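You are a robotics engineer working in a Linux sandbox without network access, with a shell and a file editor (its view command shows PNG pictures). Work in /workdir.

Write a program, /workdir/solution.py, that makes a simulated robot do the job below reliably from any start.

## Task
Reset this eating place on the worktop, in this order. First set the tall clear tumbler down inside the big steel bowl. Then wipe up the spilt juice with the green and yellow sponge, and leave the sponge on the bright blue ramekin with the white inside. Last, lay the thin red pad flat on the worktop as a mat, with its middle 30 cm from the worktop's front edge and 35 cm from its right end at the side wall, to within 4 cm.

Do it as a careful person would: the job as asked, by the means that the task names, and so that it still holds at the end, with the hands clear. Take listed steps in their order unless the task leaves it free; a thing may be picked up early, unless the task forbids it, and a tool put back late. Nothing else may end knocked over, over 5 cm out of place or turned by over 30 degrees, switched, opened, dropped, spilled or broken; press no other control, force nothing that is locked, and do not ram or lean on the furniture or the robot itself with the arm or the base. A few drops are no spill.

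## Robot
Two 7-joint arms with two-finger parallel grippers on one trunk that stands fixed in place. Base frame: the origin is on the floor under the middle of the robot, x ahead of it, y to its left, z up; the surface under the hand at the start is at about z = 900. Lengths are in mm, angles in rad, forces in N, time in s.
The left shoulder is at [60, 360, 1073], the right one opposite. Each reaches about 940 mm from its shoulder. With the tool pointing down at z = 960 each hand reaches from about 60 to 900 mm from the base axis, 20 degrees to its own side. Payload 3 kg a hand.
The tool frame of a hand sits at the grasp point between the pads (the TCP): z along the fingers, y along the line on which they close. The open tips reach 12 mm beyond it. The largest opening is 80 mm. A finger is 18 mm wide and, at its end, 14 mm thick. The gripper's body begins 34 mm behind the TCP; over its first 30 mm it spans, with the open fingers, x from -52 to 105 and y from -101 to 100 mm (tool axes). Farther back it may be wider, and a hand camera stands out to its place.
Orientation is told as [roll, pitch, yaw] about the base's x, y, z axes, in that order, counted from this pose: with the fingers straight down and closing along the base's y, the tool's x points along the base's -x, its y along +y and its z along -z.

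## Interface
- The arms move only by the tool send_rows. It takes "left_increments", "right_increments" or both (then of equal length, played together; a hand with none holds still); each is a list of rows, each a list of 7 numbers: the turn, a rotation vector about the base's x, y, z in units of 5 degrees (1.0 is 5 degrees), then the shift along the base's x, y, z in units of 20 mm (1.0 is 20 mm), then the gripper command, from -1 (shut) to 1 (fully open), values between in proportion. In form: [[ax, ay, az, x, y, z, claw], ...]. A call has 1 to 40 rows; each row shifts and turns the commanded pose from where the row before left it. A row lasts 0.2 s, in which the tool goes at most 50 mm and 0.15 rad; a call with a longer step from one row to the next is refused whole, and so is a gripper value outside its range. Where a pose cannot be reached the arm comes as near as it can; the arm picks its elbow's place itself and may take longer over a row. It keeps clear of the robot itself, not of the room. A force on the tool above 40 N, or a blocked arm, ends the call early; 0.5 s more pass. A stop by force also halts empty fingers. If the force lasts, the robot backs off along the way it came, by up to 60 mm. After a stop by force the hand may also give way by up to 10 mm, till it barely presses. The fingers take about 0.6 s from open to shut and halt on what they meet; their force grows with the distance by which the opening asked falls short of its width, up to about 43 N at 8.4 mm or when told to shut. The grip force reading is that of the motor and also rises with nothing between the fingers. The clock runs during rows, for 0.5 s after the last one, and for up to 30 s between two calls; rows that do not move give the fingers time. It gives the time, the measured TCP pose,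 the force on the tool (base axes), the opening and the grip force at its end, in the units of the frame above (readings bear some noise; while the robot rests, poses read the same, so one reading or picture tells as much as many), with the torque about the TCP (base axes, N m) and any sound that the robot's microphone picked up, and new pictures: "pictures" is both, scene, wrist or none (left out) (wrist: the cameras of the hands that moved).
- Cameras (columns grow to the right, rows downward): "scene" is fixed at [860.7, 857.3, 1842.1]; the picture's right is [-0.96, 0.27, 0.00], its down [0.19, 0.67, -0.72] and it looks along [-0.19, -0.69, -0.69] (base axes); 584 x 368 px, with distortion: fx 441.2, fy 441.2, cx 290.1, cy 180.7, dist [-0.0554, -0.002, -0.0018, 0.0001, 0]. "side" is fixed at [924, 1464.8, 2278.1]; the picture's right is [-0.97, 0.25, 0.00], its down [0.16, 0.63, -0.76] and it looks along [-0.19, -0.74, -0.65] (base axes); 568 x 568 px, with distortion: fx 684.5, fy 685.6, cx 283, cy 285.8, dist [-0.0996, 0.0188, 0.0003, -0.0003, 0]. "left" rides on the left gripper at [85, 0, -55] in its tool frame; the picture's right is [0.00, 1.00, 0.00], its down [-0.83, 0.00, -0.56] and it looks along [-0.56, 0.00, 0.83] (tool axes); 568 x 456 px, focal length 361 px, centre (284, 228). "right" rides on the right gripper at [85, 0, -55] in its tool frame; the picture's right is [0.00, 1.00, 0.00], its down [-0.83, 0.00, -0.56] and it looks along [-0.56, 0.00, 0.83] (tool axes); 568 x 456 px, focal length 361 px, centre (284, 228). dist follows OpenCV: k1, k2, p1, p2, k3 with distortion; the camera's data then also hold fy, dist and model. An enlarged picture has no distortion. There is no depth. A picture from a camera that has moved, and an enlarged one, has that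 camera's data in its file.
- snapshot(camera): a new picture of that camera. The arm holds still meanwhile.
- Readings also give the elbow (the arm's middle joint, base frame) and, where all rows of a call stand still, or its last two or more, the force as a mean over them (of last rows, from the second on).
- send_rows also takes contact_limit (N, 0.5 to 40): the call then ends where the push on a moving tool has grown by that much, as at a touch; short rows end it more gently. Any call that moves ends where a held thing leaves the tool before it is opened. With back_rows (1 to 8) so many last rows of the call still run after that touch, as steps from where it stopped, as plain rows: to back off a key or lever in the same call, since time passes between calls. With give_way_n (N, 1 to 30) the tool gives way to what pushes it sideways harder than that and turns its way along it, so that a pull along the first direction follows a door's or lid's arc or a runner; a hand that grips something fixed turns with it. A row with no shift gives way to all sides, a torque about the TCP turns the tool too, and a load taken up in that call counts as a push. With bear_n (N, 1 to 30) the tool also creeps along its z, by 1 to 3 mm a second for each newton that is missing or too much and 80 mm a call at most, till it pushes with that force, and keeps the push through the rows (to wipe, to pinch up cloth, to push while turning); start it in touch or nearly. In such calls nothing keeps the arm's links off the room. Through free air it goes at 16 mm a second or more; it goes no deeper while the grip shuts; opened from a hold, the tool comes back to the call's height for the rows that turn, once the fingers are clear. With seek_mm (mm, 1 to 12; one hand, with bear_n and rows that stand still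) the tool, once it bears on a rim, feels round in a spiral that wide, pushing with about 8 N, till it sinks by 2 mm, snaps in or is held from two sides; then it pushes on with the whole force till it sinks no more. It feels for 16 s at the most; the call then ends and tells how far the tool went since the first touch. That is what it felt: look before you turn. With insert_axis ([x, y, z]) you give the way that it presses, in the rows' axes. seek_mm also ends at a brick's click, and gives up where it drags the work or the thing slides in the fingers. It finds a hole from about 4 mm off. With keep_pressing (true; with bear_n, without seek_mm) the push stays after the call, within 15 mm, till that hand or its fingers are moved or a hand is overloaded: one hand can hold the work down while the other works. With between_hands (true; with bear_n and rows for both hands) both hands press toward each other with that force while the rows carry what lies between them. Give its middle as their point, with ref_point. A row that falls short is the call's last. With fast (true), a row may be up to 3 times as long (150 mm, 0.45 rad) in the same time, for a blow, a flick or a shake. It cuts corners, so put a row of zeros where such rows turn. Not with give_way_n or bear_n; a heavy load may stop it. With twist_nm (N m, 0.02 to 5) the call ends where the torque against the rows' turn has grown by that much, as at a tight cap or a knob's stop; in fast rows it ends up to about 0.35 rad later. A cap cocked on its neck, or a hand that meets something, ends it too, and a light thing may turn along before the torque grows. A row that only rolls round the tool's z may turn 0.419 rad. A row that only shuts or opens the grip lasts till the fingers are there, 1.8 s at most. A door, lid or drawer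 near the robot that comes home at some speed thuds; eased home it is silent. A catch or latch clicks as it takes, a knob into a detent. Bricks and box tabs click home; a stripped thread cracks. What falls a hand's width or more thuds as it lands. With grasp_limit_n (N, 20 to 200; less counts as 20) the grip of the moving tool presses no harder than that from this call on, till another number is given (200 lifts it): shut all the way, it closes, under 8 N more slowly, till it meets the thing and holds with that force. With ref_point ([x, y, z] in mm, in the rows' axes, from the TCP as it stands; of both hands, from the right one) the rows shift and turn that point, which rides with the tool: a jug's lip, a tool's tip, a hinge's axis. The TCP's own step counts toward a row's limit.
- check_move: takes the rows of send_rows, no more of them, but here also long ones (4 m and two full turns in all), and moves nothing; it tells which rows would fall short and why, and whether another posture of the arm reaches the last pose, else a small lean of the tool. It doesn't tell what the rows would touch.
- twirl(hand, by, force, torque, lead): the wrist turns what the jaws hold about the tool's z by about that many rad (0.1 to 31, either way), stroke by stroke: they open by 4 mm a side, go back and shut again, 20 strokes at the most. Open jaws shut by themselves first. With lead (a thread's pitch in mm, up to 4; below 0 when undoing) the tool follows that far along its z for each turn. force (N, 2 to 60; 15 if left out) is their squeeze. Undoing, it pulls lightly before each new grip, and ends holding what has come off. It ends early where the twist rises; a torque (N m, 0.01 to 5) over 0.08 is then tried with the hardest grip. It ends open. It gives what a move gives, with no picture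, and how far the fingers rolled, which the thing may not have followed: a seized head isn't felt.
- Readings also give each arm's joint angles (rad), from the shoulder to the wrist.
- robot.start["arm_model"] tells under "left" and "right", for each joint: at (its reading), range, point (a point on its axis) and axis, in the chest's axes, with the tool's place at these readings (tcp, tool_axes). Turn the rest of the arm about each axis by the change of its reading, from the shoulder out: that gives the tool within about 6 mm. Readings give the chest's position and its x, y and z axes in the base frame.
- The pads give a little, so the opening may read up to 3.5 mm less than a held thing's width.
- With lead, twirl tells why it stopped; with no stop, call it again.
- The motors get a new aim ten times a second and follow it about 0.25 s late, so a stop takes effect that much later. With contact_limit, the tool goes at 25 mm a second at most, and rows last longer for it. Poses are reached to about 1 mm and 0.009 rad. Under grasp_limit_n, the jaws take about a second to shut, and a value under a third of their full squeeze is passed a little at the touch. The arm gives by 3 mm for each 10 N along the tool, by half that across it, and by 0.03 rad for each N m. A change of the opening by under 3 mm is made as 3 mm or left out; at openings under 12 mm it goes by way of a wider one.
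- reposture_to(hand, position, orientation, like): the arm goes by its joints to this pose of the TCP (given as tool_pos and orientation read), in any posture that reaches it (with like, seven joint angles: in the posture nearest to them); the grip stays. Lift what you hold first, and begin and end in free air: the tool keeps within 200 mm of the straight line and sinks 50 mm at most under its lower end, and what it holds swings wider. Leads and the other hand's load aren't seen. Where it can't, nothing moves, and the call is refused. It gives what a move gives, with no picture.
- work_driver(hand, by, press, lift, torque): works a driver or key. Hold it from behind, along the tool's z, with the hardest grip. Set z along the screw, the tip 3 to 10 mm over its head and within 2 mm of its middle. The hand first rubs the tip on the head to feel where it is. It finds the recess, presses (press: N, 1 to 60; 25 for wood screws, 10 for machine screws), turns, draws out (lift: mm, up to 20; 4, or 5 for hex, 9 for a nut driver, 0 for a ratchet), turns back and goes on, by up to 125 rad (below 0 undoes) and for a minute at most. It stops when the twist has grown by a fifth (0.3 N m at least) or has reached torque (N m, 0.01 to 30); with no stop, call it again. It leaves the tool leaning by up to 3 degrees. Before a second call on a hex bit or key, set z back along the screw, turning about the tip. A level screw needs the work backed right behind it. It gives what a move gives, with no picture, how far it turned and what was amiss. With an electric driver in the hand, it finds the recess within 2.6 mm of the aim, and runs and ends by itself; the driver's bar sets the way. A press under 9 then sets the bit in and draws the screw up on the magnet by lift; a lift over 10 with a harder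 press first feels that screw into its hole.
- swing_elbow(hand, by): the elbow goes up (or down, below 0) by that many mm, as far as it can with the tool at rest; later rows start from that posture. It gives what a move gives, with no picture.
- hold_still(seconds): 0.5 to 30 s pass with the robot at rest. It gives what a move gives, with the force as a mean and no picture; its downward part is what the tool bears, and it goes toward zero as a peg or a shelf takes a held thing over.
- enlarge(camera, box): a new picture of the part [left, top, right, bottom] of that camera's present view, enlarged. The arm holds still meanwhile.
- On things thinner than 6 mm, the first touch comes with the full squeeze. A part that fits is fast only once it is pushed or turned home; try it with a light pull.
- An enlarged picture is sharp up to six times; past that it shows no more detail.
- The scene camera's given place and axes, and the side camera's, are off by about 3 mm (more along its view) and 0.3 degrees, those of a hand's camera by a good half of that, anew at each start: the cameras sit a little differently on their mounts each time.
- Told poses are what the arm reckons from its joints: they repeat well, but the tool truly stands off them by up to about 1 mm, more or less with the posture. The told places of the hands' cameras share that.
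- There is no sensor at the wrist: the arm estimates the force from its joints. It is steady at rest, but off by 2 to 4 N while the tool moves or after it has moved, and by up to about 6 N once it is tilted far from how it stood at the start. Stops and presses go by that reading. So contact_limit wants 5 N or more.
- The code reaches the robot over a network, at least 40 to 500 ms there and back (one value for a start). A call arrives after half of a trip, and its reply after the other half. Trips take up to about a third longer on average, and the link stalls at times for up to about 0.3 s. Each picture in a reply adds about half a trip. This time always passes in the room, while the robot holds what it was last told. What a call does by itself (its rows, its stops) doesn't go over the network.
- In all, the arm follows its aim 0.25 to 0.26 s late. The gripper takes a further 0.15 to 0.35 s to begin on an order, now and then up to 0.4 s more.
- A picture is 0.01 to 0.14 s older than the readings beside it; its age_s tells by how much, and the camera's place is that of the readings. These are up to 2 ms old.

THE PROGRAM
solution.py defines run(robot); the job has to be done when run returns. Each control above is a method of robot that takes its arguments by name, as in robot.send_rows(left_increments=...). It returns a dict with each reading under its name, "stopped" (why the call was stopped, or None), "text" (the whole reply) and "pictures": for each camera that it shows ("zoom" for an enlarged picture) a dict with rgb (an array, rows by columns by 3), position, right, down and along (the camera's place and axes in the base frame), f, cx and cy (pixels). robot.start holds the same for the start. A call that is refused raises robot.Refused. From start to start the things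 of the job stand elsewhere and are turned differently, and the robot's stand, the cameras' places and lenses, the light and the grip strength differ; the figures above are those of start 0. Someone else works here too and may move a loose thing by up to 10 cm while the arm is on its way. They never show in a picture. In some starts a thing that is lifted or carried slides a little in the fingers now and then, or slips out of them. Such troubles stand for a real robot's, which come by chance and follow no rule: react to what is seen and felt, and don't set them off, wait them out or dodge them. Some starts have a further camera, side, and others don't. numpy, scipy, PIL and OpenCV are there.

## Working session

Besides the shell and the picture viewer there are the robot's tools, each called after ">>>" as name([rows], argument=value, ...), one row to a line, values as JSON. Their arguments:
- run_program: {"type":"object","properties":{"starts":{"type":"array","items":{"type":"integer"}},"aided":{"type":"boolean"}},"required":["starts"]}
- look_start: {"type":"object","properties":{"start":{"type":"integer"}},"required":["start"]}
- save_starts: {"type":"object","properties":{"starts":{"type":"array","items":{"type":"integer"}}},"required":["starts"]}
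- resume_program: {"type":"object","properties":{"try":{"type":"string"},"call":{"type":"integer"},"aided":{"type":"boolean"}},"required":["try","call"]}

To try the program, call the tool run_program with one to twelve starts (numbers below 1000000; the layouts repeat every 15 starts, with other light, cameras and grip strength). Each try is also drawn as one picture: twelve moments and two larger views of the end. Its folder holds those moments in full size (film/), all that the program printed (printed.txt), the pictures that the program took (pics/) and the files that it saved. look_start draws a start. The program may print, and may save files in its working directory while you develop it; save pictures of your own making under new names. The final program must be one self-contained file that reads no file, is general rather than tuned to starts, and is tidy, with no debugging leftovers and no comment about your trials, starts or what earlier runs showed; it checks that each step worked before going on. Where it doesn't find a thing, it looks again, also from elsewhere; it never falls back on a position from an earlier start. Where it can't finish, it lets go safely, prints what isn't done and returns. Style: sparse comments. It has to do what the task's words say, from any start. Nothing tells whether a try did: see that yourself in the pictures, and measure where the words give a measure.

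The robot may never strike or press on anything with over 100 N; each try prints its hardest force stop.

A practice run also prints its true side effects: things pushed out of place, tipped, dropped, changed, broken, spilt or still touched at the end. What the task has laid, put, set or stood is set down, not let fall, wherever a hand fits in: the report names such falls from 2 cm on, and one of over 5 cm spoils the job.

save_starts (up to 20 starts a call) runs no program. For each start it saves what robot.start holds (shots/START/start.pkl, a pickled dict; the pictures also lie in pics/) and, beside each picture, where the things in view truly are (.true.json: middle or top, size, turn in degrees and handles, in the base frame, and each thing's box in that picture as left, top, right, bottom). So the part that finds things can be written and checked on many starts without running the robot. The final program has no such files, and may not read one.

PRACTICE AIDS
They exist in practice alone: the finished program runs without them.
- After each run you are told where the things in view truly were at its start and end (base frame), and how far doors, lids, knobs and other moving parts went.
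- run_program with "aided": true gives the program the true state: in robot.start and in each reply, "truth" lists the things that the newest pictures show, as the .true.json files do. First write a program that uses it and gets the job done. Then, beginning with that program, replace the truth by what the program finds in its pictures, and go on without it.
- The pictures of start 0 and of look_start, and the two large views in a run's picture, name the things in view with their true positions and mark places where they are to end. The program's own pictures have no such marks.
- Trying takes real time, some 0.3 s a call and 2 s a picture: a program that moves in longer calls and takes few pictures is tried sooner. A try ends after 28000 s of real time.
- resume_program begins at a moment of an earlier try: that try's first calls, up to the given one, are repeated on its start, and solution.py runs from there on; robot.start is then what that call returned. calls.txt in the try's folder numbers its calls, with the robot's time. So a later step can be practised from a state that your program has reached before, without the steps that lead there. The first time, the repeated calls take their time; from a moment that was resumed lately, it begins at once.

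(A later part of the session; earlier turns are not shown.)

```bash
cd /workdir; cat dev/p3_job.py
```

```text
# ---------------------------------------------------------------- planning

class Hold(NamedTuple):
    """How a thing sits in the hand: the grasp point's place along it and over its foot, and the hand's lean and skew."""
    size: np.ndarray
    offset: float
    height: float
    lean: float
    skew: float = 0.0

    def pose(self, xy, foot, yaw):
        lean = -self.lean * unit(yaw + self.skew)
        return np.array([*(xy + self.offset * unit(yaw)), foot + self.height, *lean, wound(yaw + self.skew, xy)])

    def slab(self, pose):
        yaw = pose[5] - self.skew
        return Slab(pose[:2] - self.offset * unit(yaw), yaw, self.size, pose[2] - self.height)

    def solid(self):
        """Points of the thing in the tool's frame."""
        pose = self.pose(np.zeros(2), 0.0, 0.0)
        a, b, c = self.size
        return (box_points((-a / 2, a / 2), (-b / 2, b / 2), (0, c)) - pose[:3]) @ tool_axes(pose)

    def sight(self):
        """A line of sight of the hand's camera that passes the thing."""
        rays = self.solid() - CAMERA
        rays /= length(rays)[:, None]
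        return next((sight for sight in SIGHTS if (rays @ sight).max() < np.cos(np.radians(10))), SIGHTS[-1])


class Option(NamedTuple):
    cost: float
    poses: list
    opening: float
    hold: Hold = None


def gap_to(out, over):
    return np.where((out > 0) & (over > 0), np.hypot(out, over), np.maximum(out, over)).min()


def gap_to_round(points, xy, profile):
    up = points[:, 2] - TOP
    return gap_to(length(points[:, :2] - xy) - np.interp(up, profile[:, 1], profile[:, 0]), up - profile[-1, 1])


def gap_to_slab(points, slab):
    return gap_to((np.abs(slab.local(points)) - slab.size[:2] / 2).max(1), points[:, 2] - slab.foot - slab.size[2])


def sighting(pose, target, sight):
    """The pose, shifted till the hand's camera has the target at the end of this line of sight."""
    return shifted(pose, target - in_room(pose, CAMERA + sight))


def vantage(target, yaw, sight):
    outward = unit(bearing(target[:2] - SHOULDER[:2]))
    poses = [sighting(np.array([*target, *(lean * outward), wound(yaw, target[:2])]), target, sight) for lean in range(0, 60, 6)]
    return drawn_in(next((pose for pose in poses if stretch(pose) < REACH - 5), poses[-1]))


def lanes(points, yaw):
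    """A to-and-fro path for the sponge's middle that takes it over all the points."""
    frame = np.array([unit(yaw), unit(yaw + 90)])
    along, across = (points @ frame.T).T
    inset = min(8, np.ptp(across) / 2)
    path = []
    for k, lane in enumerate(np.linspace(across.min() + inset, across.max() - inset, int(np.ptp(across) / 28) + 1)):
        near = along[np.abs(across - lane) < max(25, np.abs(across - lane).min() + 1)]
        middle, half = (near.min() + near.max()) / 2, max(np.ptp(near) / 2, 30)
        path += [(middle + end * half, lane) for end in (-1, 1)[::(-1) ** k]]
    return np.array(path) @ frame


# ---------------------------------------------------------------- the job

class Job:
    def __init__(self, robot):
        self.robot = robot
        self.arm, self.left_arm = Arm(robot, "right"), Arm(robot, "left")
        self.known = {}
        self.alarms = []
        self.clutter = np.empty((0, 2))
        self.held = None
        self.latest = None

    def look(self, *also):
        """Takes a picture, notes the things in it and gives their names."""
        sponge_held = self.holds(SPONGE)
        view = self.latest = self.arm.view(self.held.solid() if sponge_held else None)
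        found = {"bowl": find_bowl(view), "ramekin": find_ramekin(view), "pad": find_pad(view)}
        ramekin = self.known.get("ramekin") if found["ramekin"] is None else found["ramekin"]
        if not sponge_held:
            found["sponge"] = find_sponge(view, ramekin)
        if "worktop" in also:
            found["worktop"] = find_worktop(view)
        if "tumbler" in also:
            found["tumbler"] = find_tumbler(view, self.known["worktop"].place(20, 40), self.known["worktop"].place(620, 620))
        if "spill" in also:
            found["spill"] = find_spill(view, self.known["worktop"])
        if found["ramekin"] is not None:
            self.clutter = np.unique(np.concatenate([self.clutter, find_clutter(view, ramekin)]), axis=0)
        found = {name: thing for name, thing in found.items() if thing is not None}
        self.known.update(found)
        return found.keys()

    def viewpoints(self, name):
        last = self.known.get(name)
        if last is not None and name != "worktop":
            target = at_height(middle_of(last), TOP + 50)
            outward = bearing(target[:2] - SHOULDER[:2])
            sight = self.held.sight() if self.held else SIGHTS[0]
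            yield self.off_wall(vantage(target, self.arm.pose[5], 330 * sight))
            yield self.off_wall(vantage(target, outward + 30, 420 * sight))
        yield from SURVEY

    def seek(self, name):
        for pose in self.viewpoints(name):
            self.travel(pose)
            if name in self.look(name):
                return self.known[name]
        raise Setback(f"the {name} is nowhere to be seen")

    def approach(self, name, plan):
        """Goes to the plan's first pose and looks there, until the thing is found where the plan had it."""
        for _ in range(5):
            before = self.known[name]
            option = plan(before)
            self.travel(option.poses[0])
            seen = name in self.look(name)
            now = self.known[name] if seen else self.seek(name)
            change = middle_of(now) - middle_of(before)
            turned = isinstance(now, Slab) and abs((now.yaw - before.yaw + 90) % 180 - 90) > 6
            if length(change) < 10 and not turned:
                if not seen:
                    self.travel(option.poses[0])
                return option._replace(poses=[shifted(pose, [*change, 0]) for pose in option.poses])
        raise Setback(f"the {name} does not stay in sight")

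    def confirm(self, name, find):
        """Checks with the other cameras that a thing which the hand's load hides has not been moved."""
        for view in (self.left_arm.view(), View(self.robot.snapshot(camera="scene")["pictures"]["scene"])):
            xy = find(view)
            if xy is not None and all(length(xy - place) > 22 for place in [self.known[name], *self.alarms]):
                self.alarms.append(xy)
                self.known[name] = xy
                raise Setback(f"the {name} has been moved")

    def holds(self, size):
        return self.held is not None and self.held.size is size

    def gap(self, points, ignore=()):
        """How near the points come to the wall and the known things; what yields harmlessly counts as farther off."""
        gaps = [self.known["worktop"].inset(points)[:, 1].min()]
        for name, thing in self.known.items():
            if name in ROUND and name not in ignore:
                gaps.append(gap_to_round(points, thing, ROUND[name]))
            elif isinstance(thing, Slab) and name not in ignore:
                gaps.append(gap_to_slab(points, thing) + 12)
        if len(self.clutter):
            out = KDTree(self.clutter).query(points[:, :2], distance_upper_bound=40)[0]
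            gaps.append(max(gap_to(out, points[:, 2] - CLUTTER_TOP), -1) + 8)
        return min(gaps)

    def clearance(self, option, ignore):
        places = np.concatenate([np.linspace(a[:3], b[:3], int(length(b[:3] - a[:3]) / 22) + 2) for a, b in pairwise(option.poses)])
        turn = tool_axes(option.poses[-1]).T
        body = hand_body() @ turn
        rest = np.concatenate([*finger_parts(option.opening), *([self.held.solid()] if self.held else [])]) @ turn
        points = (places[:, None] + np.concatenate([body, rest])).reshape(-1, 3)
        return min(self.gap(points, ignore), places[:, 2].min() + body[:, 2].min() - TOP + 2)

    def choose(self, options, ignore=()):
        """The cheapest option that the arm can follow, with a narrow clearance counted as a cost; else None."""
        queue = [(option.cost, k, False, option) for k, option in enumerate(options)]
        heapq.heapify(queue)
        checks = 0
        while queue and checks < 15:
            cost, k, rated, option = heapq.heappop(queue)
            if rated:
                checks += 1
                if self.arm.can_follow(self.way_to(option.poses[0]) + option.poses[1:]):
                    return option
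            elif all(map(in_reach, option.poses)) and (gap := self.clearance(option, ignore)) > 6:
                heapq.heappush(queue, (cost + max(0, 25 - gap), k, True, option))
        return None

    def must_choose(self, options, ignore=()):
        option = self.choose(options, ignore)
        if option is None:
            raise Setback("there is no clear way for the hand")
        return option

    def way_to(self, goal):
        here = self.arm.pose
        if length(goal[:2] - here[:2]) < 20 and np.abs(goal - here)[3:].max() < 8:
            return [goal]
        rises = ((here, 40), (here, CRUISE), (goal, CRUISE))
        up, *high = (drawn_in(shifted(pose, [0, 0, np.clip(CRUISE - pose[2], 0, most)])) for pose, most in rises)
        return [up, *(drawn_in(self.off_wall(pose)) for pose in steps(up, high, 85, 22)), goal]

    def off_wall(self, pose):
        if (worktop := self.known.get("worktop")) is None:
            return pose
        lack = 30 - worktop.inset(in_room(pose, hand_body()))[:, 1].min()
        return shifted(pose, at_height(max(lack, 0) * worktop.normals[1], 0.0))

    def travel(self, goal):
        self.arm.move(*self.way_to(goal), step=30 if self.held else 45)

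    def lower(self, rest, beyond):
        """Feels the way down to a pose, and past it by so much, and tells how far over it the hand stopped."""
        self.arm.move(shifted(rest, [0, 0, 22]), step=20)
        for force in (5, 8):
            if not self.arm.feel(shifted(rest, [0, 0, -beyond]), force) or self.arm.pose[2] < rest[2] + 4:
                break
        return self.arm.pose[2] - rest[2]

    def still_held(self):
        self.arm.pause()
        if self.holds(SPONGE):
            return self.arm.squeeze > 2.5
        return self.held is not None and 55 < self.arm.width < 75

    def lift(self, hold):
        self.held = hold
        self.arm.pause()
        self.arm.move(shifted(self.arm.pose, [0, 0, 30]), step=10)
        if not self.still_held():
            raise Setback("the hand came up empty")

    def release(self):
        tumbler, self.held = self.holds(GLASS), None
        self.arm.grip(OPEN if tumbler else 72)
        self.arm.move(drawn_in(backed(self.arm.pose, 70) if tumbler else shifted(self.arm.pose, [0, 0, 60])), step=15)

    def set_aside(self):
        """Sets what the hand holds down on a free part of the worktop, with its length pointing at the shoulder."""
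        middle = self.known["worktop"].place(220, 330)
        options = []
        for xy, turn in product(grid(middle - 120, middle + 120, 60).reshape(-1, 2), (0, 180, 150, 30)):
            rest = self.held.pose(xy, TOP, bearing(xy - SHOULDER[:2]) + turn)
            cost = length(xy - middle) / 20 + 5 * (turn % 180 > 0) + abs(rest[5] - self.arm.pose[5]) / 60
            options.append(Option(cost, [shifted(rest, [0, 0, 70]), rest], OPEN))
        name = "sponge" if self.holds(SPONGE) else "tumbler"
        hover, rest = self.must_choose(options, ignore=[name]).poses
        self.travel(hover)
        self.lower(rest, 8)
        self.known[name] = self.held.slab(rest) if name == "sponge" else self.held.slab(rest).xy
        self.release()

    def drag_plan(self, name, slab, aims):
        least = min(4, self.gap(slab.solid(), ignore=[name]) - 1)
        options = []
        for cost, aim in aims:
            gap = min(self.gap(slab._replace(xy=xy).solid(), ignore=[name]) for xy in np.linspace(slab.xy, aim, 6)[1:])
            if gap < least or self.known["worktop"].inset(aim)[0] < 45:
                continue
            for offset, lean, skew in product((0, 1 / 6, -1 / 6), (0, 20, 35, 50), range(0, 360, 30)):
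                hold = Hold(slab.size, offset * slab.size[0], slab.size[2] + unit(lean) @ [12, 9], lean, skew)
                start, end = (hold.pose(xy, TOP, slab.yaw) for xy in (slab.xy, aim))
                end[5] = start[5]
                hover = drawn_in(sighting(start, at_height(slab.xy, TOP), 260 * SIGHTS[0]))
                extra = max(0, 12 - gap) + 20 * abs(offset) + lean / 8 + abs(start[5] - self.arm.pose[5]) / 60
                options.append(Option(cost + extra, [hover, shifted(start, [0, 0, 50]), start, end], DRAG_OPENING, hold))
        return self.must_choose(options, ignore=[name])

    def drag(self, name, aims):
        """Presses the fingertips on a slab and slides it along the worktop to the best of these (cost, place) aims."""
        option = self.approach(name, lambda slab: self.drag_plan(name, slab, aims))
        _, over, start, end = option.poses
        self.arm.opening = DRAG_OPENING
        self.arm.move(over, step=25)
        stopped_over = self.lower(start, 6)
        if -5 < stopped_over < 4:
            self.arm.move(shifted(end, [0, 0, stopped_over]), step=10, bear_n=6, insert_axis=[0, 0, -1])
            self.known[name] = option.hold.slab(end)
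        self.arm.move(shifted(self.arm.pose, [0, 0, 25]), step=10)
        self.arm.opening = OPEN

    def survey(self):
        self.left_arm.move(LEFT_PARK)
        self.seek("worktop")
        self.look("tumbler", "spill")
        self.travel(SURVEY[1])
        self.look()
        for name in ("bowl", "ramekin", "sponge", "pad", "spill", "tumbler"):
            if name not in self.known:
                self.seek(name)

    def tumbler_grasp(self, xy):
        outward = bearing(xy - SHOULDER[:2])
        options = []
        for lean, turn in product((35, 45, 55), (0, 20, -20, -40, -60)):
            hold = Hold(GLASS, 4 * np.sin(np.radians(lean)), GLASS[2] - 15 + 4 * np.cos(np.radians(lean)), lean)
            grasp = hold.pose(xy, TOP, outward + 180 + turn)
            options.append(Option(lean / 3 + abs(turn) / 5, [backed(grasp, 70), grasp], OPEN, hold))
        return self.must_choose(options, ignore=["tumbler"])

    def bowl_descent(self, xy):
        options = []
        for turn in (0, -20, 15, -40):
            rest = self.held.pose(xy, TOP + BOWL_FLOOR, bearing(xy - SHOULDER[:2]) + 180 + turn)
            options.append(Option(abs(turn), [shifted(rest, [0, 0, BOWL[-1, 1] + 28]), rest], OPEN))
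        return self.must_choose(options, ignore=["tumbler", "bowl"])

    def move_tumbler(self):
        if not self.held:
            self.seek("tumbler")
            option = self.approach("tumbler", self.tumbler_grasp)
            hover, grasp = option.poses
            self.arm.move(hover, backed(grasp, 45), step=15)
            if self.arm.feel(grasp, 7) and length(self.arm.pose[:3] - grasp[:3]) > 4:
                raise Setback("the fingers met something")
            expected = self.known["tumbler"]
            if "tumbler" in self.look("tumbler") and length(self.known["tumbler"] - expected) > 12:
                self.arm.move(hover, step=15)
                raise Setback("the tumbler has been moved")
            self.arm.grip(0, grasp_limit_n=30)
            self.lift(option.hold)
        hover, rest = self.approach("bowl", self.bowl_descent).poses
        self.arm.move(hover, shifted(rest, [0, 0, 45]), step=20)
        self.confirm("bowl", find_bowl)
        if self.lower(rest, 8) > 20:
            raise Setback("the tumbler stopped short of the bowl's floor")
        if not self.still_held():
            raise Setback("the tumbler has slipped")
        self.release()
        self.known.pop("tumbler")
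        self.look()
        if glass_ring(self.latest, self.known["bowl"]) < 0.02:
            self.travel(SURVEY[0])
            if "tumbler" in self.look("tumbler"):
                raise Setback("the tumbler is not in the bowl")
            print("The tumbler was let go in the bowl, but is not seen to stand there.")

    def ramekin_yaws(self, hold):
        xy = self.known["ramekin"]
        return [yaw for yaw in range(0, 360, 10) if in_reach(hold.pose(xy, TOP + RAMEKIN[-1, 1] + 30, yaw))]

    def sponge_grasps(self, sponge, for_ramekin):
        options = []
        for offset, lean in product((0, 12, -12, 24), (0, 15, -15, 30, 45, 55)):
            hold = Hold(SPONGE, offset, SPONGE[2] - 9, lean)
            reaches = len(self.ramekin_yaws(hold)) > 1
            if (offset > 20 or lean > 40) and not (for_ramekin and reaches):
                continue
            cost = abs(offset) / 3 + abs(lean) / 4 + (0 if reaches else 100 if for_ramekin else 8)
            for flip, skew in product((0, 180), (0, 10, -10, 20, -20)):
                hold = hold._replace(skew=skew)
                grasp = hold.pose(sponge.xy, sponge.foot, sponge.yaw + flip)
                extra = abs(skew) / 2.5 + abs(grasp[5] - self.arm.pose[5]) / 60
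                options.append(Option(cost + extra, [shifted(grasp, [0, 0, 80]), grasp], OPEN, hold))
        return options

    def free_sponge(self):
        """Slides the sponge away from whatever keeps the hand from it."""
        sponge = self.known["sponge"]
        aims = []
        for distance, angle in product((40, 70, 100), range(0, 360, 30)):
            aim = sponge.xy + distance * unit(angle)
            grasp = Hold(SPONGE, 0, SPONGE[2] - 9, 0).pose(aim, TOP, sponge.yaw)
            aims.append((distance / 20 - min(self.gap(in_room(grasp, hand_body()), ignore=["sponge"]), 30), aim))
        self.drag("sponge", sorted(aims, key=lambda aim: aim[0])[:12])

    def take_sponge(self, for_ramekin):
        self.arm.opening = OPEN
        for _ in range(3):
            if self.choose(self.sponge_grasps(self.seek("sponge"), for_ramekin), ignore=["sponge"]):
                break
            self.free_sponge()
        option = self.approach("sponge", lambda sponge: self.must_choose(self.sponge_grasps(sponge, for_ramekin), ignore=["sponge"]))
        if self.lower(option.poses[1], 0) > 4:
            raise Setback("the fingers met something")
        self.arm.grip(38)
        self.lift(option.hold)

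    def juice_left(self):
        """The wet points at and round the spill."""
        spill = self.known["spill"]
        for pose in self.viewpoints("spill"):
            self.travel(pose)
            self.look()
            if self.latest.sees(at_height(spill, TOP)).all():
                places, wet = wet_map(self.latest, spill.min(0) - 30, spill.max(0) + 30)
                return places[wet]
        raise Setback("the spill is not to be seen")

    def wipe(self, wet):
        options = []
        for yaw in range(0, 360, 15):
            poses = [self.held.pose(xy, TOP, yaw) for xy in lanes(wet, yaw)]
            cost = len(poses) + abs(poses[0][5] - self.arm.pose[5]) / 30
            options.append(Option(cost, [shifted(poses[0], [0, 0, 60]), *poses], 38))
        hover, first, *rest = self.must_choose(options, ignore=["sponge"]).poses
        self.travel(hover)
        self.lower(first, 6)
        level = [0, 0, self.arm.pose[2] - first[2]]
        self.arm.move(*(shifted(pose, level) for pose in rest), step=14, bear_n=6, insert_axis=[0, 0, -1])
        self.known["sponge"] = self.held.slab(rest[-1])
        self.lift(self.held)

    def wipe_juice(self):
        if not self.held:
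            self.take_sponge(for_ramekin=False)
        for wipes in range(5):
            wet = self.juice_left()
            if len(wet) <= FEW_DROPS * max(wipes, 1) ** 2:
                return
            self.wipe(wet)
        raise Setback("some juice remains")

    def ramekin_descent(self, xy):
        options = []
        shifts, sight = [np.zeros(2), *(5 * unit(np.arange(0, 360, 60)))], self.held.sight()
        for yaw, shift in product(self.ramekin_yaws(self.held), shifts):
            rest = self.held.pose(xy + shift, TOP + RAMEKIN[-1, 1], yaw)
            hover = sighting(rest, at_height(xy, TOP + RAMEKIN[-1, 1]), 200 * sight)
            cost = length(shift) / 2 + abs(rest[5] - self.arm.pose[5]) / 60
            options.append(Option(cost, [drawn_in(hover), drawn_in(shifted(rest, [0, 0, 35])), rest], 72))
        return self.must_choose(options, ignore=["sponge", "ramekin"])

    def park_sponge(self):
        self.seek("ramekin")
        if self.held and not self.ramekin_yaws(self.held):
            self.set_aside()
        if not self.held:
            self.take_sponge(for_ramekin=True)
        _, over, rest = self.approach("ramekin", self.ramekin_descent).poses
        self.arm.move(over, step=20)
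        stopped_over = self.lower(rest, 14)
        self.confirm("ramekin", find_ramekin)
        if stopped_over < -12:
            raise Setback("the ramekin is not under the sponge")
        self.known["sponge"] = self.held.slab(rest)
        self.release()
        sponge = self.seek("sponge")
        if sponge.foot == TOP or length(sponge.xy - self.known["ramekin"]) > 16:
            raise Setback("the sponge does not lie squarely on the ramekin")

    def lay_pad(self):
        goal = self.known["worktop"].place(MAT_FROM_FRONT, MAT_FROM_WALL)
        asides = [(0, 0), *product((12, 24, 100), range(0, 360, 45))]
        aims = [(distance, goal + distance * unit(angle)) for distance, angle in asides]
        for drags in range(5):
            if length(goal - self.seek("pad").xy) <= (14 if drags < 3 else 30):
                return
            self.drag("pad", aims)
        raise Setback("the pad is not at its place")

    def recover(self):
        if not self.still_held():
            self.held = None
            self.arm.grip(OPEN)
        self.arm.move(drawn_in(shifted(self.arm.pose, [0, 0, max(0, CRUISE - self.arm.pose[2])])), step=20)

    def attempt(self, name, step, refused):
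        for tries in range(5):
            try:
                if tries:
                    self.recover()
                step()
                return True
            except (Setback, refused) as trouble:
                print(f"{name}: {trouble}")
        return False

    def withdraw(self):
        if self.held:
            self.recover()
        if self.held:
            self.set_aside()
        self.arm.opening = OPEN
        self.travel(SURVEY[0])


def run(robot):
    job = Job(robot)
    steps = {"find the things": job.survey,
             "set the tumbler in the bowl": job.move_tumbler,
             "wipe up the juice": job.wipe_juice,
             "leave the sponge on the ramekin": job.park_sponge,
             "lay the pad in its place": job.lay_pad}
    undone = list(dropwhile(lambda name: job.attempt(name, steps[name], robot.Refused), steps))
    if not job.attempt("take the hand clear", job.withdraw, robot.Refused):
        undone.append("take the hand clear")
    print("Not done: " + "; ".join(undone) if undone else "All done.")
```

```bash
cd /workdir; cat dev/e7.py; echo ------; sed -n 30,140p runs/014_start3/log.txt | cut -c1-260
```

```text
def run(robot):
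    np.set_printoptions(suppress=True, precision=1, linewidth=220)
    robot.start["pictures"] = robot.snapshot(camera="right")["pictures"]
    arm = Arm(robot, "right")
    def pad():
        r = robot.snapshot(camera="right")
        t = [t for t in r["truth"] if t["name"] == "scouring pad"]
        return (np.array(t[0]["centre"]), t[0]["yaw"]) if t else None
    ends = [np.array([680., -270]), np.array([520., -420])]
    for opening, lean, force, step, deeper in ((20, 0, 6, 5, 0), (20, 0, 3, 10, 0), (20, 0, 3, 5, 0), (20, 0, 0, 10, 1.5), (20, 0, 0, 5, 1.5), (50, 0, 6, 10, 0), (20, 30, 6, 10, 0), (20, 0, 0, 10, 3)):
      for end in ends:
        c, y0 = pad(); yaw = 45; shift = end - c[:2]
        arm.opening = opening
        p = np.array([c[0], c[1], 0, *(-lean * unit(yaw)), yaw])
        p[2] = TOP + 9 - in_room(p, np.concatenate(finger_parts(opening)))[:, 2].min()
        arm.move(shifted(p, [0, 0, 100]), shifted(p, [0, 0, 12]))
        arm.feel(shifted(p, [0, 0, -4]))
        z = arm.pose[2] - p[2]
        a = shifted(arm.pose, [0, 0, -deeper])
        s = arm.send(arm.rows([a, shifted(a, [*shift, 0])], step, 5), **(dict(bear_n=force, insert_axis=[0, 0, -1]) if force else {}))
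        r = robot.hold_still(seconds=0.5); went = arm.pose[:2] - p[:2]
        arm.move(shifted(arm.pose, [0, 0, 30]), shifted(arm.pose, [0, 0, 170]))
        c2, y2 = pad()
        print(opening, lean, "N", force, "step", step, "deeper", deeper, "touch", round(z, 1), "F", r["right_force"], "went", went, "moved", (c2 - c)[:2], y2 - y0, (s or "")[:17])
------
      truth moved cut glass tumbler [764.0, -226.0, 959.0] -> [765.0, -227.0, 989.0] tilt 0
 21 still F [-0.2, 1.3, -5.7] M [0.14, -0.1, -0.25] w 67.8 gf 27.7
 22 check 11 every row is in reach
      choose 4 (0, array([ 500.5,  155.9, 1010.3,   22.7,   26.6,  229.5]), 80.0, None, 'gap', np.float64(119.3)) 0.0s
 23 t=41.4 r rows 14 {} [632.8, -37.1, 1145.1] [  -0.   33. -150.] F [1.5, -0.6, -4.4] w 67.8 gf 28.0 el [146.1, -319.0, 1385.0]  
      truth moved cut glass tumbler [765.0, -226.0, 989.0] -> [630.0, -36.0, 1098.0] tilt 2
 24 t=44.0 r rows 10 {} [500.3, 155.9, 1144.8] [   0.   35. -131.] F [0.8, 0.1, -3.0] w 67.8 gf 27.6 el [149.0, -289.1, 1378.8]  
      truth moved cut glass tumbler [630.0, -36.0, 1098.0] -> [499.0, 157.0, 1097.0] tilt 0
 25 picture v07
      look ('bowl',) bowl[ 3.  -2.7] 0.6s
 26 t=46.6 r rows 6 {} [505.6, 153.2, 1054.9] [   0.   35. -131.] F [0.5, -0.1, -2.3] w 67.8 gf 27.9 el [187.9, -276.8, 1362.2]  
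      truth moved cut glass tumbler [499.0, 157.0, 1097.0] -> [504.0, 154.0, 1007.0] tilt 1
 27 picture v08l
      confirm bowl [-3.  -1.3] 0.5
      confirm bowl [-4.3 -8.7] 0.71
 29 t=50.3 r rows 2 {} [505.5, 151.9, 1032.2] [   0.   35. -131.] F [0.1, 0.0, -3.2] w 67.8 gf 27.9 el [197.1, -272.9, 1356.2]  
      truth moved cut glass tumbler [504.0, 154.0, 1008.0] -> [503.0, 153.0, 985.0] tilt 1
 30 t=51.2 swing right el [197.1, -272.9, 1356.2] 
 31 t=53.5 r rows 8 {'contact_limit': 5} [505.9, 152.3, 1010.3] [   0.   35. -130.] F [0.5, 0.9, -1.7] w 67.8 gf 28.5 el [206.0, -266.9, 1350.0] stopped in row 8 (right hand): the force on the tool changed by as much as was asked; the commanded pose now l 
      truth moved cut glass tumbler [504.0, 153.0, 985.0] -> [504.0, 154.0, 963.0] tilt 0
 32 still F [0.5, 0.9, -1.7] M [0.08, -0.08, -0.06] w 67.8 gf 28.6
 33 t=55.7 r rows 1 {} [506.0, 152.7, 1010.1] [   0.   35. -130.] F [1.6, 1.4, 0.4] w 79.7 gf 0.0 el [207.2, -267.0, 1349.2]  
 34 t=57.3 r rows 5 {} [479.7, 121.8, 1067.2] [  -0.   35. -130.] F [1.2, 1.7, -1.3] w 79.7 gf 0.1 el [147.9, -294.0, 1381.0]  
 35 picture v09
      look () bowl[ 3.3 -0.3] 0.6s
      stands in 0.10057759
== wipe up the juice
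 36 t=60.5 r rows 9 {} [500.5, 0.6, 1189.4] [   0.    0. -130.] F [-1.0, 0.6, 0.3] w 79.7 gf 0.0 el [131.1, -306.9, 1387.0]  
 37 picture v10
      look ('sponge',) sponge[2.1 0.9] 0.7s
 38 check 8 every row is in reach
      choose 120 (np.float64(16.0), array([463.1, -48.1, 923. ,  27.7,  11.4, 202.4]), 80.0, (0, np.float64(23.0), 30, 20), 'gap', np.float64(28.4)) 0.1s
 39 check 8 every row is in reach
      choose 120 (np.float64(16.0), array([463.1, -48.1, 923. ,  27.7,  11.4, 202.4]), 80.0, (0, np.float64(23.0), 30, 20), 'gap', np.float64(28.4)) 0.1s
 40 t=65.4 r rows 14 {} [462.5, -47.0, 1039.2] [   0.   30. -158.] F [0.3, 1.2, -0.9] w 79.7 gf 0.1 el [25.2, -301.1, 1392.0]  
 41 t=66.7 swing right el [41.9, -323.0, 1396.9] 
 42 t=67.7 r rows 1 {} [463.3, -48.1, 1002.5] [  -0.   30. -158.] F [0.6, 0.2, -1.0] w 79.7 gf 0.0 el [69.1, -314.0, 1396.0]  
 43 picture v11
      look ('sponge',) sponge[ 2.5 -0.7] 0.6s
 44 t=69.9 r rows 3 {} [463.5, -49.6, 945.5] [   0.   30. -158.] F [-0.4, 0.7, -1.0] w 79.7 gf 0.1 el [137.1, -319.9, 1387.9]  
 45 t=71.7 r rows 6 {'contact_limit': 5} [462.6, -49.5, 923.3] [   0.   30. -158.] F [0.4, -0.6, 1.2] w 79.9 gf 0.5 el [168.2, -330.2, 1380.1]  
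      truth moved sponge [461.0, -49.0, 916.0] -> [461.0, -51.0, 919.0] tilt None
 46 t=74.0 r rows 1 {} [462.8, -49.1, 923.0] [   0.   30. -158.] F [2.4, -0.9, 0.8] w 40.5 gf 7.3 el [168.2, -330.2, 1380.1] stopped in row 1 (right hand): the held thing left the tool; the commanded pose is now the measured one 
 47 still F [1.1, -0.5, 0.1] M [0.04, -0.18, 0.0] w 40.2 gf 7.9
 48 t=76.5 r rows 4 {} [462.5, -48.9, 952.4] [   0.   30. -158.] F [1.7, 0.4, -1.7] w 40.2 gf 7.8 el [125.3, -314.9, 1390.0]  
      truth moved sponge [459.0, -49.0, 921.0] -> [459.0, -48.0, 948.0] tilt None
 49 still F [1.6, 0.4, -1.7] M [0.16, 0.0, -0.24] w 40.2 gf 7.4
 50 t=81.1 r rows 14 {} [566.1, -135.6, 1191.2] [  -0.   10. -158.] F [0.9, -0.4, -1.4] w 40.2 gf 7.5 el [93.0, -336.9, 1397.0]  
      truth moved sponge [459.0, -49.0, 948.0] -> [563.0, -136.0, 1187.0] tilt None
 51 t=82.6 r rows 4 {} [620.7, -177.6, 1213.2] [   0.   -0. -158.] F [0.1, 0.3, -1.4] w 40.2 gf 6.9 el [167.0, -328.0, 1380.0]  
      truth moved sponge [563.0, -136.0, 1187.0] -> [617.0, -178.0, 1210.0] tilt None
 52 picture v12
      look () pad[2.5 2.6] 0.5s
      juice 1590 [ 624.5 -179.8]
 53 check 14 every row is in reach
      choose 24 (np.float64(8.1), array([ 667.4, -222.5,  923. ,   28.2,   10.3,  200. ]), 38, None, 'gap', np.float64(29.2)) 0.1s
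 54 t=87.0 r rows 14 {} [655.3, -133.2, 983.4] [   0.   30. -160.] F [0.6, 0.6, -1.9] w 40.2 gf 7.3 el [203.9, -317.0, 1363.2]  
      truth moved sponge [617.0, -178.0, 1210.0] -> [652.0, -132.0, 979.0] tilt None
 55 t=88.0 r rows 2 {} [654.4, -134.4, 945.1] [   0.   30. -160.] F [-0.4, 1.0, -1.5] w 40.2 gf 7.8 el [225.1, -310.0, 1351.1]  
      truth moved sponge [652.0, -132.0, 979.0] -> [651.0, -133.0, 940.0] tilt None
 56 t=90.3 r rows 8 {'contact_limit': 5} [655.1, -135.2, 924.1] [   0.   30. -160.] F [-0.3, -0.6, -0.1] w 40.2 gf 7.4 el [236.8, -305.0, 1342.1] stopped in row 8 (right hand): the force on the tool changed by as much as was asked; the commanded pose now l 
      truth moved sponge [651.0, -133.0, 940.0] -> [652.0, -134.0, 922.0] tilt None
 57 t=93.1 r rows 35 {'bear_n': 6, 'insert_axis': [0, 0, -1]} [581.0, -162.9, 917.1] [   0.   31. -160.] F [-1.3, 1.5, 1.5] w 40.0 gf 7.5 el [197.1, -315.1, 1366.0] stopped in row 11 (right hand): the force on the tool passed its limit at 40 N (the readings ar
      truth moved sponge [652.0, -134.0, 922.0] -> [578.0, -160.0, 920.0] tilt None
!! stopped in row 11 (right hand): the force on the tool passed its limit at 40 N (the readings are from after the stop); the commanded pose is now the measured one
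 58 still F [-1.3, 1.5, 1.6] M [-0.08, -0.2, -0.1] w 40.0 gf 6.9
 59 t=97.2 r rows 12 {} [581.1, -163.6, 1143.0] [  -0.   30. -160.] F [-0.5, 0.8, -2.9] w 40.2 gf 7.4 el [54.9, -338.9, 1399.1]  
      truth moved sponge [578.0, -160.0, 920.0] -> [579.0, -163.0, 1139.0] tilt None
== wipe up the juice
 60 t=99.7 r rows 9 {} [619.9, -176.9, 1214.4] [   0.    0. -160.] F [-1.0, 0.1, -1.5] w 40.2 gf 8.0 el [166.1, -331.1, 1380.0]  
      truth moved sponge [579.0, -163.0, 1139.0] -> [617.0, -177.0, 1211.0] tilt None
 61 picture v13
      look () pad[2.7 2.6] 0.8s
      juice 920 [ 630.6 -192.2]
 62 check 17 every row is in reach
      choose 24 (np.float64(10.5), array([ 583.4, -210.9,  923. ,   29.9,    2.6,  185. ]), 38, None, 'gap', np.float64(32.2)) 0.1s
 63 t=104.3 r rows 14 {} [648.2, -127.4, 1064.4] [   0.   30. -175.] F [-0.3, -0.4, 0.8] w 40.2 gf 7.4 el [161.9, -326.9, 1381.0]  
      truth moved sponge [617.0, -176.0, 1211.0] -> [646.0, -125.0, 1060.0] tilt None
 64 t=105.6 r rows 3 {} [647.8, -127.0, 982.8] [  -0.   30. -175.] F [-0.3, -1.1, -0.5] w 40.2 gf 7.7 el [203.9, -322.9, 1363.0]  
      truth moved sponge [646.0, -125.0, 1060.0] -> [646.0, -125.0, 978.0] tilt None
 65 t=106.6 r rows 2 {} [647.8, -127.1, 945.4] [   0.   30. -175.] F [1.1, 0.6, -0.6] w 40.2 gf 7.0 el [224.9, -316.1, 1350.8]  
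      truth moved sponge [646.0, -125.0, 978.0] -> [645.0, -125.0, 941.0] tilt None
 66 t=108.9 r rows 8 {'contact_limit': 5} [647.6, -126.9, 922.7] [   0.   30. -175.] F [0.2, 1.2, 0.1] w 40.2 gf 7.6 el [238.1, -312.0, 1343.0] stopped in row 8 (right hand): the force on the tool changed by as much as was asked; the commanded pose now l 
      truth moved sponge [645.0, -125.0, 941.0] -> [645.0, -125.0, 921.0] tilt None
 67 t=111.5 r rows 36 {'bear_n': 6, 'insert_axis': [0, 0, -1]} [606.5, -139.0, 916.8] [   0.   30. -175.] F [1.8, 0.6, 0.9] w 40.0 gf 7.0 el [215.8, -313.9, 1356.1] stopped in row 10 (right hand): the force on the tool passed its limit at 40 N (the readings ar
      truth moved sponge [645.0, -125.0, 921.0] -> [603.0, -136.0, 920.0] tilt None
!! stopped in row 10 (right hand): the force on the tool passed its limit at 40 N (the readings are from after the stop); the commanded pose is now the measured one
 68 still F [1.8, 0.6, 0.8] M [0.16, 0.1, -0.1] w 40.0 gf 6.6
 69 t=115.7 r rows 12 {} [606.6, -139.2, 1143.8] [  -0.   30. -175.] F [2.3, -1.4, -0.9] w 40.2 gf 7.5 el [91.9, -336.0, 1396.9]  
      truth moved sponge [603.0, -136.0, 920.0] -> [605.0, -138.0, 1139.0] tilt None
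== wipe up the juice
 70 t=117.7 r rows 7 {} [619.9, -177.8, 1213.1] [   0.    0. -175.] F [0.6, -1.5, -1.0] w 40.2 gf 7.5 el [164.2, -329.0, 1381.0]  
      truth moved sponge [605.0, -138.0, 1139.0] -> [617.0, -177.0, 1210.0] tilt None
 71 picture v14
      look () pad[2.4 1.1] 0.7s
      juice 871 [ 631.8 -197.5]
 72 check 12 every row is in reach
      choose 24 (np.float64(6.0), array([ 583.4, -210.9,  923. ,   29.9,    2.6,  185. ]), 38, None, 'gap', np.float64(38.0)) 0.0s
 73 t=121.8 r rows 12 {} [675.2, -183.6, 983.6] [  -0.   30. -175.] F [0.2, 0.4, -1.3] w 40.2 gf 7.5 el [209.0, -326.9, 1362.0]  
      truth moved sponge [617.0, -177.0, 1210.0] -> [673.0, -181.0, 979.0] tilt None
 74 t=122.8 r rows 2 {} [675.1, -185.9, 945.0] [   0.   30. -175.] F [0.9, 0.5, -1.7] w 40.2 gf 7.4 el [230.0, -319.9, 1349.0]  
      truth moved sponge [673.0, -181.0, 979.0] -> [673.0, -184.0, 941.0] tilt None
 75 t=125.2 r rows 8 {'contact_limit': 5} [675.0, -183.7, 923.4] [  -0.   30. -175.] F [-0.5, 0.0, 0.0] w 40.2 gf 7.3 el [242.0, -315.0, 1339.8] stopped in row 8 (right hand): the force on the tool changed by as much as was asked; the commanded pose now l 
      truth moved sponge [673.0, -184.0, 941.0] -> [673.0, -181.0, 922.0] tilt None
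 76 t=127.7 r rows 22 {'bear_n': 6, 'insert_axis': [0, 0, -1]} [591.2, -185.7, 915.8] [   0.   30. -175.] F [1.0, 1.2, 3.1] w 40.0 gf 6.3 el [197.1, -310.9, 1365.0] stopped in row 10 (right hand): the force on the tool passed its limit at 40 N (the readings ar
      truth moved sponge [673.0, -181.0, 922.0] -> [589.0, -183.0, 919.0] tilt None
!! stopped in row 10 (right hand): the force on the tool passed its limit at 40 N (the readings are from after the stop); the commanded pose is now the measured one
 77 still F [0.1, 1.2, 2.2] M [0.09, -0.05, -0.01] w 40.0 gf 6.6
 78 t=131.9 r rows 12 {} [591.1, -185.7, 1144.1] [  -0.   30. -175.] F [0.7, 0.5, -3.0] w 40.2 gf 7.8 el [70.1, -366.0, 1399.0]  
      truth moved sponge [589.0, -183.0, 920.0] -> [591.0, -184.0, 1142.0] tilt None
== wipe up the juice
```

```bash
cd /workdir; grep -n "def push_poses" -A75 dev_bak_0434/p3_job.py | cut -c1-170; grep -h confirm runs/014_start*/log.txt | sort | head -100
```

```text
53:def push_poses(slab, shift, yaw, lean, opening, aside):
54-    """Down behind a slab with the fingertips just over the worktop, and on till it has gone by shift."""
55-    ahead = unit(bearing(shift))
56-    pose = np.array([*(slab.xy + aside), 0, *(-lean * unit(yaw)), wound(yaw, slab.xy)])
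57-    fingers = np.concatenate(finger_parts(opening))
58-    pose[2] = TOP + 2.5 - in_room(pose, fingers)[:, 2].min()
59-    low = in_room(pose, fingers)
60-    low = low[low[:, 2] < TOP + slab.size[2]]
61-    backs = np.arange(150.0)
62-    touching = (np.abs(slab.local(low[:, :2] - backs[:, None, None] * ahead)) < slab.size[:2] / 2).all(2).any(1)
63-    contact = shifted(pose, at_height(-backs[touching].max(initial=0) * ahead, 0.0))
64-    start = shifted(contact, at_height(-11 * ahead, 0.0))
65-    return [shifted(start, [0, 0, 120]), start, shifted(contact, at_height(shift, 0.0))]
66-
67-
68-def lanes(points, yaw):
69-    """A to-and-fro path for the sponge's middle that takes it over all the points."""
70-    frame = np.array([unit(yaw), unit(yaw + 90)])
71-    along, across = (points @ frame.T).T
72-    inset = min(8, np.ptp(across) / 2)
73-    path = []
74-    for k, lane in enumerate(np.linspace(across.min() + inset, across.max() - inset, int(np.ptp(across) / 28) + 1)):
75-        near = along[np.abs(across - lane) < max(25, np.abs(across - lane).min() + 1)]
76-        middle, half = (near.min() + near.max()) / 2, max(np.ptp(near) / 2, 30)
77-        path += [(middle + end * half, lane) for end in (-1, 1)[::(-1) ** k]]
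78-    return np.array(path) @ frame
79-
80-
81-# ---------------------------------------------------------------- the job
82-
83-class Job:
84-    def __init__(self, robot):
85-        self.arm, self.left_arm = Arm(robot, "right"), Arm(robot, "left")
86-        self.known = {}
87-        self.clutter = np.empty((0, 2))
88-        self.held = None
89-        self.latest = None
90-
91-    def look(self, *also):
92-        """Takes a picture, notes the things in it and gives their names."""
93-        sponge_held = self.holds(SPONGE)
94-        view = self.latest = self.arm.view(self.held.solid() if sponge_held else None)
95-        found = {"bowl": find_bowl(view), "ramekin": find_ramekin(view), "pad": find_pad(view)}
96-        ramekin = self.known.get("ramekin") if found["ramekin"] is None else found["ramekin"]
97-        if not sponge_held:
98-            found["sponge"] = find_sponge(view, ramekin)
99-        if "worktop" in also:
100-            found["worktop"] = find_worktop(view)
101-        if "tumbler" in also:
102-            found["tumbler"] = find_tumbler(view, self.known["worktop"].place(20, 40), self.known["worktop"].place(620, 620))
103-        if found["ramekin"] is not None:
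104-            self.clutter = np.unique(np.concatenate([self.clutter, find_clutter(view, ramekin)]), axis=0)
105-        found = {name: thing for name, thing in found.items() if thing is not None}
106-        self.known.update(found)
107-        return found.keys()
108-
109-    def viewpoints(self, name):
110-        last = self.known.get(name)
111-        if last is not None and name != "worktop":
112-            target = at_height(middle_of(last), TOP + 50)
113-            outward = bearing(target[:2] - SHOULDER[:2])
114-            yield vantage(target, self.arm.pose[5], 330)
115-            yield vantage(target, outward + 30, 420)
116-        yield from SURVEY
117-
118-    def seek(self, name):
119-        for pose in self.viewpoints(name):
120-            self.travel(pose)
121-            if name in self.look(name):
122-                return self.known[name]
123-        raise Setback(f"the {name} is nowhere to be seen")
124-
125-    def approach(self, name, plan):
126-        """Goes to the plan's first pose and looks there, until the thing is found where the plan had it."""
127-        for _ in range(5):
128-            before = self.known[name]
      confirm bowl [ -3.7 -10.7] 0.71
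      confirm bowl [ 0.3 -5.7] 0.61
      confirm bowl [ 2.  -9.3] 0.52
      confirm bowl [ 3.  -0.7] 0.45
      confirm bowl [ 3.7 -5. ] 0.58
      confirm bowl [ 4. -4.] 0.48
      confirm bowl [ 4.7 -2. ] 0.44
      confirm bowl [ 4.7 -2.7] 0.43
      confirm bowl [ 7.3 -8.3] 0.59
      confirm bowl [-2.   1.3] 0.48
      confirm bowl [-2.7  0. ] 0.49
      confirm bowl [-2.7  1.7] 0.42
      confirm bowl [-3.  -1.3] 0.5
      confirm bowl [-3.7  1.3] 0.55
      confirm bowl [-4.3 -8.7] 0.71
      confirm bowl [-5.  -7.3] 0.59
      confirm bowl [-6.3  0. ] 0.52
      confirm bowl [1.3 2. ] 0.45
      confirm bowl [5. 1.] 0.62
      confirm bowl [7.7 2. ] 0.46
      confirm ramekin None 0.0
      confirm ramekin None 0.0
      confirm ramekin [  3.3 -23.2] 0.2
      confirm ramekin [ 1.5 -4.1] 0.58
      confirm ramekin [ 12.4 -18.8] 0.26
      confirm ramekin [ 18.1 -11.9] 0.27
      confirm ramekin [ 19.4 -11.5] 0.33
      confirm ramekin [ 3.2 -2.5] 0.49
      confirm ramekin [ 5.2 -6.6] 0.27
      confirm ramekin [-0.5  8.8] 0.49
      confirm ramekin [-1.2  1.1] 0.36
      confirm ramekin [-2.2 -6.6] 0.4
      confirm ramekin [-3.5  7.2] 0.47
      confirm ramekin [-4.2  1.2] 0.46
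      confirm ramekin [-6.6 -0.9] 0.27
      confirm ramekin [10.7  4.5] 0.36
      confirm ramekin [16.  -5.4] 0.35
      confirm ramekin [26.4  8.9] 0.13
```

```bash
cd /workdir; ls runs/014_start3 | head -20; for s in runs/014_start*; do echo $s; grep -B3 -A2 "bear_n" $s/log.txt | grep -v "swing\|picture\|look" | cut -c1-200 | sed 's/el \[[^]]*\]//' | head -7; done
```

```text
calls.txt
film
film.png
log.txt
pics
printed.txt
solution.py
v01.pkl
v01.png
v02.pkl
v02.png
v03.pkl
v03.png
v04.pkl
v04.png
v05.pkl
v05.png
v06.pkl
v06.png
v07.pkl
runs/014_start10
      truth moved sponge [724.0, -190.0, 974.0] -> [724.0, -190.0, 936.0] tilt None
 56 t=95.8 r rows 7 {'contact_limit': 5} [732.9, -197.6, 922.9] [ -0. -15. 135.] F [-0.3, 0.9, 0.3] w 40.8 gf 7.4  stopped in row 7 (right hand): the force on the tool change
      truth moved sponge [724.0, -190.0, 936.0] -> [724.0, -189.0, 916.0] tilt None
 57 t=101.9 r rows 27 {'bear_n': 6, 'insert_axis': [0, 0, -1]} [630.4, -178.9, 917.3] [ -0. -15. 135.] F [-0.3, -2.4, 5.9] w 40.8 gf 7.2   
      truth moved sponge [724.0, -189.0, 916.0] -> [623.0, -172.0, 916.0] tilt None
 58 still F [-0.1, -2.2, 5.6] M [0.15, -0.32, -0.14] w 40.8 gf 7.4
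--
runs/014_start11
      truth moved sponge [751.0, -237.0, 975.0] -> [752.0, -237.0, 938.0] tilt None
 57 t=116.8 r rows 8 {'contact_limit': 5} [752.2, -237.8, 921.3] [ -0. -15.  75.] F [0.6, -0.3, 2.0] w 37.2 gf 8.2  stopped in row 8 (right hand): the force on the tool chang
      truth moved sponge [752.0, -237.0, 938.0] -> [752.0, -238.0, 916.0] tilt None
 58 t=124.3 r rows 33 {'bear_n': 6, 'insert_axis': [0, 0, -1]} [677.0, -199.9, 916.8] [ -0. -15.  75.] F [2.2, 4.2, 4.7] w 37.2 gf 8.1   
      truth moved sponge [752.0, -238.0, 916.0] -> [678.0, -199.0, 916.0] tilt None
 59 still F [2.1, 4.5, 4.8] M [-0.01, 0.1, 0.01] w 37.2 gf 8.5
--
runs/014_start12
      truth moved sponge [627.0, -230.0, 974.0] -> [627.0, -231.0, 937.0] tilt None
 57 t=96.4 r rows 8 {'contact_limit': 5} [626.6, -230.2, 921.8] [  0. -15.  45.] F [1.6, 1.6, 1.0] w 40.6 gf 7.6  stopped in row 8 (right hand): the force on the tool changed
      truth moved sponge [627.0, -231.0, 937.0] -> [627.0, -229.0, 916.0] tilt None
 58 t=102.6 r rows 28 {'bear_n': 6, 'insert_axis': [0, 0, -1]} [574.4, -178.3, 917.1] [ -0. -15.  45.] F [3.1, 3.1, 5.5] w 40.6 gf 7.3   
      truth moved sponge [627.0, -229.0, 916.0] -> [576.0, -176.0, 916.0] tilt None
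 59 still F [2.8, 3.0, 5.7] M [-0.18, -0.07, 0.14] w 40.6 gf 6.8
--
runs/014_start14
      truth moved sponge [724.0, -233.0, 974.0] -> [724.0, -232.0, 935.0] tilt None
 60 t=102.4 r rows 7 {'contact_limit': 5} [725.8, -230.4, 923.7] [ -0. -15.  45.] F [-0.4, 0.8, 2.1] w 40.3 gf 7.8  stopped in row 7 (right hand): the force on the tool chang
      truth moved sponge [724.0, -232.0, 935.0] -> [724.0, -233.0, 917.0] tilt None
 61 t=109.0 r rows 30 {'bear_n': 6, 'insert_axis': [0, 0, -1]} [673.5, -174.7, 920.0] [  0. -15.  45.] F [1.9, 3.6, 5.7] w 40.3 gf 7.9   
      truth moved sponge [724.0, -233.0, 917.0] -> [672.0, -176.0, 916.0] tilt None
 62 still F [2.0, 3.7, 5.9] M [-0.29, 0.09, -0.08] w 40.3 gf 7.7
--
runs/014_start24
      truth moved sponge [677.0, -222.0, 975.0] -> [677.0, -222.0, 937.0] tilt None
 56 t=100.1 r rows 8 {'contact_limit': 5} [674.5, -221.0, 922.5] [  0.   0. 150.] F [0.5, 1.1, 1.1] w 39.7 gf 6.7  stopped in row 8 (right hand): the force on the tool change
      truth moved sponge [677.0, -222.0, 937.0] -> [677.0, -222.0, 916.0] tilt None
 57 t=106.3 r rows 27 {'bear_n': 6, 'insert_axis': [0, 0, -1]} [564.8, -233.9, 917.7] [ -0.   0. 150.] F [5.4, -2.1, 5.9] w 40.0 gf 7.7   
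      truth moved sponge [677.0, -222.0, 916.0] -> [568.0, -236.0, 916.0] tilt None
 58 still F [5.3, -1.5, 5.2] M [0.01, 0.13, 0.09] w 40.0 gf 7.3
--
runs/014_start3
      truth moved sponge [652.0, -132.0, 979.0] -> [651.0, -133.0, 940.0] tilt None
 56 t=90.3 r rows 8 {'contact_limit': 5} [655.1, -135.2, 924.1] [   0.   30. -160.] F [-0.3, -0.6, -0.1] w 40.2 gf 7.4  stopped in row 8 (right hand): the force on the tool c
      truth moved sponge [651.0, -133.0, 940.0] -> [652.0, -134.0, 922.0] tilt None
 57 t=93.1 r rows 35 {'bear_n': 6, 'insert_axis': [0, 0, -1]} [581.0, -162.9, 917.1] [   0.   31. -160.] F [-1.3, 1.5, 1.5] w 40.0 gf 7.5  stopped in row 11 (right hand): the
      truth moved sponge [652.0, -134.0, 922.0] -> [578.0, -160.0, 920.0] tilt None
!! stopped in row 11 (right hand): the force on the tool passed its limit at 40 N (the readings are from after the stop); the commanded pose is now the measured one
--
runs/014_start38
 45 t=77.7 r rows 5 {} [535.9, 6.3, 997.4] [ -0.  35. -58.] F [-1.1, 0.8, 0.1] w 19.7 gf 0.1   
 46 t=78.7 r rows 2 {} [535.3, 5.9, 968.1] [ -0.  35. -58.] F [-1.4, 1.1, -0.6] w 19.7 gf 0.1   
 47 t=81.1 r rows 7 {'contact_limit': 5} [535.6, 6.3, 944.5] [  0.  35. -58.] F [-3.7, 0.8, 2.9] w 19.7 gf 0.2  stopped in row 7 (right hand): the force on the tool changed b
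 48 t=83.9 r rows 11 {'bear_n': 6, 'insert_axis': [0, 0, -1]} [485.8, -79.4, 941.0] [  0.  35. -58.] F [-0.3, 3.9, 5.5] w 19.7 gf 0.0   
      truth moved sponge [535.0, 6.0, 916.0] -> [487.0, -76.0, 916.0] tilt None
 49 t=85.1 r rows 3 {} [484.3, -80.8, 963.8] [  0.  35. -58.] F [-2.4, 1.2, 0.6] w 19.7 gf 0.1   
--
runs/014_start4
      truth moved sponge [726.0, -173.0, 973.0] -> [726.0, -174.0, 936.0] tilt None
 57 t=99.2 r rows 8 {'contact_limit': 5} [725.9, -172.9, 923.3] [  0. -15. 140.] F [2.0, -0.9, 4.1] w 40.0 gf 7.4  stopped in row 8 (right hand): the force on the tool change
      truth moved sponge [726.0, -174.0, 936.0] -> [727.0, -174.0, 917.0] tilt None
 58 t=105.3 r rows 27 {'bear_n': 6, 'insert_axis': [0, 0, -1]} [615.3, -185.5, 918.6] [  0. -15. 140.] F [3.0, -3.2, 7.1] w 40.3 gf 7.4   
      truth moved sponge [727.0, -174.0, 917.0] -> [618.0, -187.0, 916.0] tilt None
 59 still F [3.0, -3.1, 6.9] M [0.14, -0.04, 0.14] w 40.3 gf 7.2
--
runs/014_start6
      truth moved sponge [656.0, -286.0, 976.0] -> [656.0, -285.0, 937.0] tilt None
 54 t=97.9 r rows 7 {'contact_limit': 5} [655.8, -284.3, 922.2] [-0. -0. 75.] F [-1.4, 0.3, 1.3] w 40.6 gf 7.6  stopped in row 7 (right hand): the force on the tool changed b
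      truth moved sponge [656.0, -285.0, 937.0] -> [656.0, -286.0, 916.0] tilt None
 55 t=105.3 r rows 33 {'bear_n': 6, 'insert_axis': [0, 0, -1]} [581.4, -245.9, 918.4] [ 0. -0. 75.] F [-0.3, 4.5, 5.5] w 40.6 gf 7.4   
      truth moved sponge [656.0, -286.0, 916.0] -> [582.0, -247.0, 916.0] tilt None
 56 still F [-0.1, 4.4, 5.3] M [-0.07, -0.09, -0.07] w 40.6 gf 7.1
--
runs/014_start7
      truth moved sponge [714.0, -227.0, 974.0] -> [714.0, -228.0, 936.0] tilt None
 56 t=103.0 r rows 8 {'contact_limit': 5} [714.9, -226.1, 922.2] [ -0. -15.  90.] F [-1.4, 0.1, 2.6] w 39.4 gf 8.0  stopped in row 8 (right hand): the force on the tool chang
      truth moved sponge [714.0, -228.0, 936.0] -> [715.0, -227.0, 916.0] tilt None
 57 t=110.8 r rows 35 {'bear_n': 6, 'insert_axis': [0, 0, -1]} [633.2, -209.4, 917.8] [ -0. -15.  90.] F [-0.7, 3.2, 6.4] w 39.4 gf 7.7   
      truth moved sponge [715.0, -227.0, 916.0] -> [633.0, -209.0, 916.0] tilt None
 58 still F [-0.7, 3.3, 5.9] M [-0.05, -0.13, 0.05] w 39.4 gf 8.1
--
```

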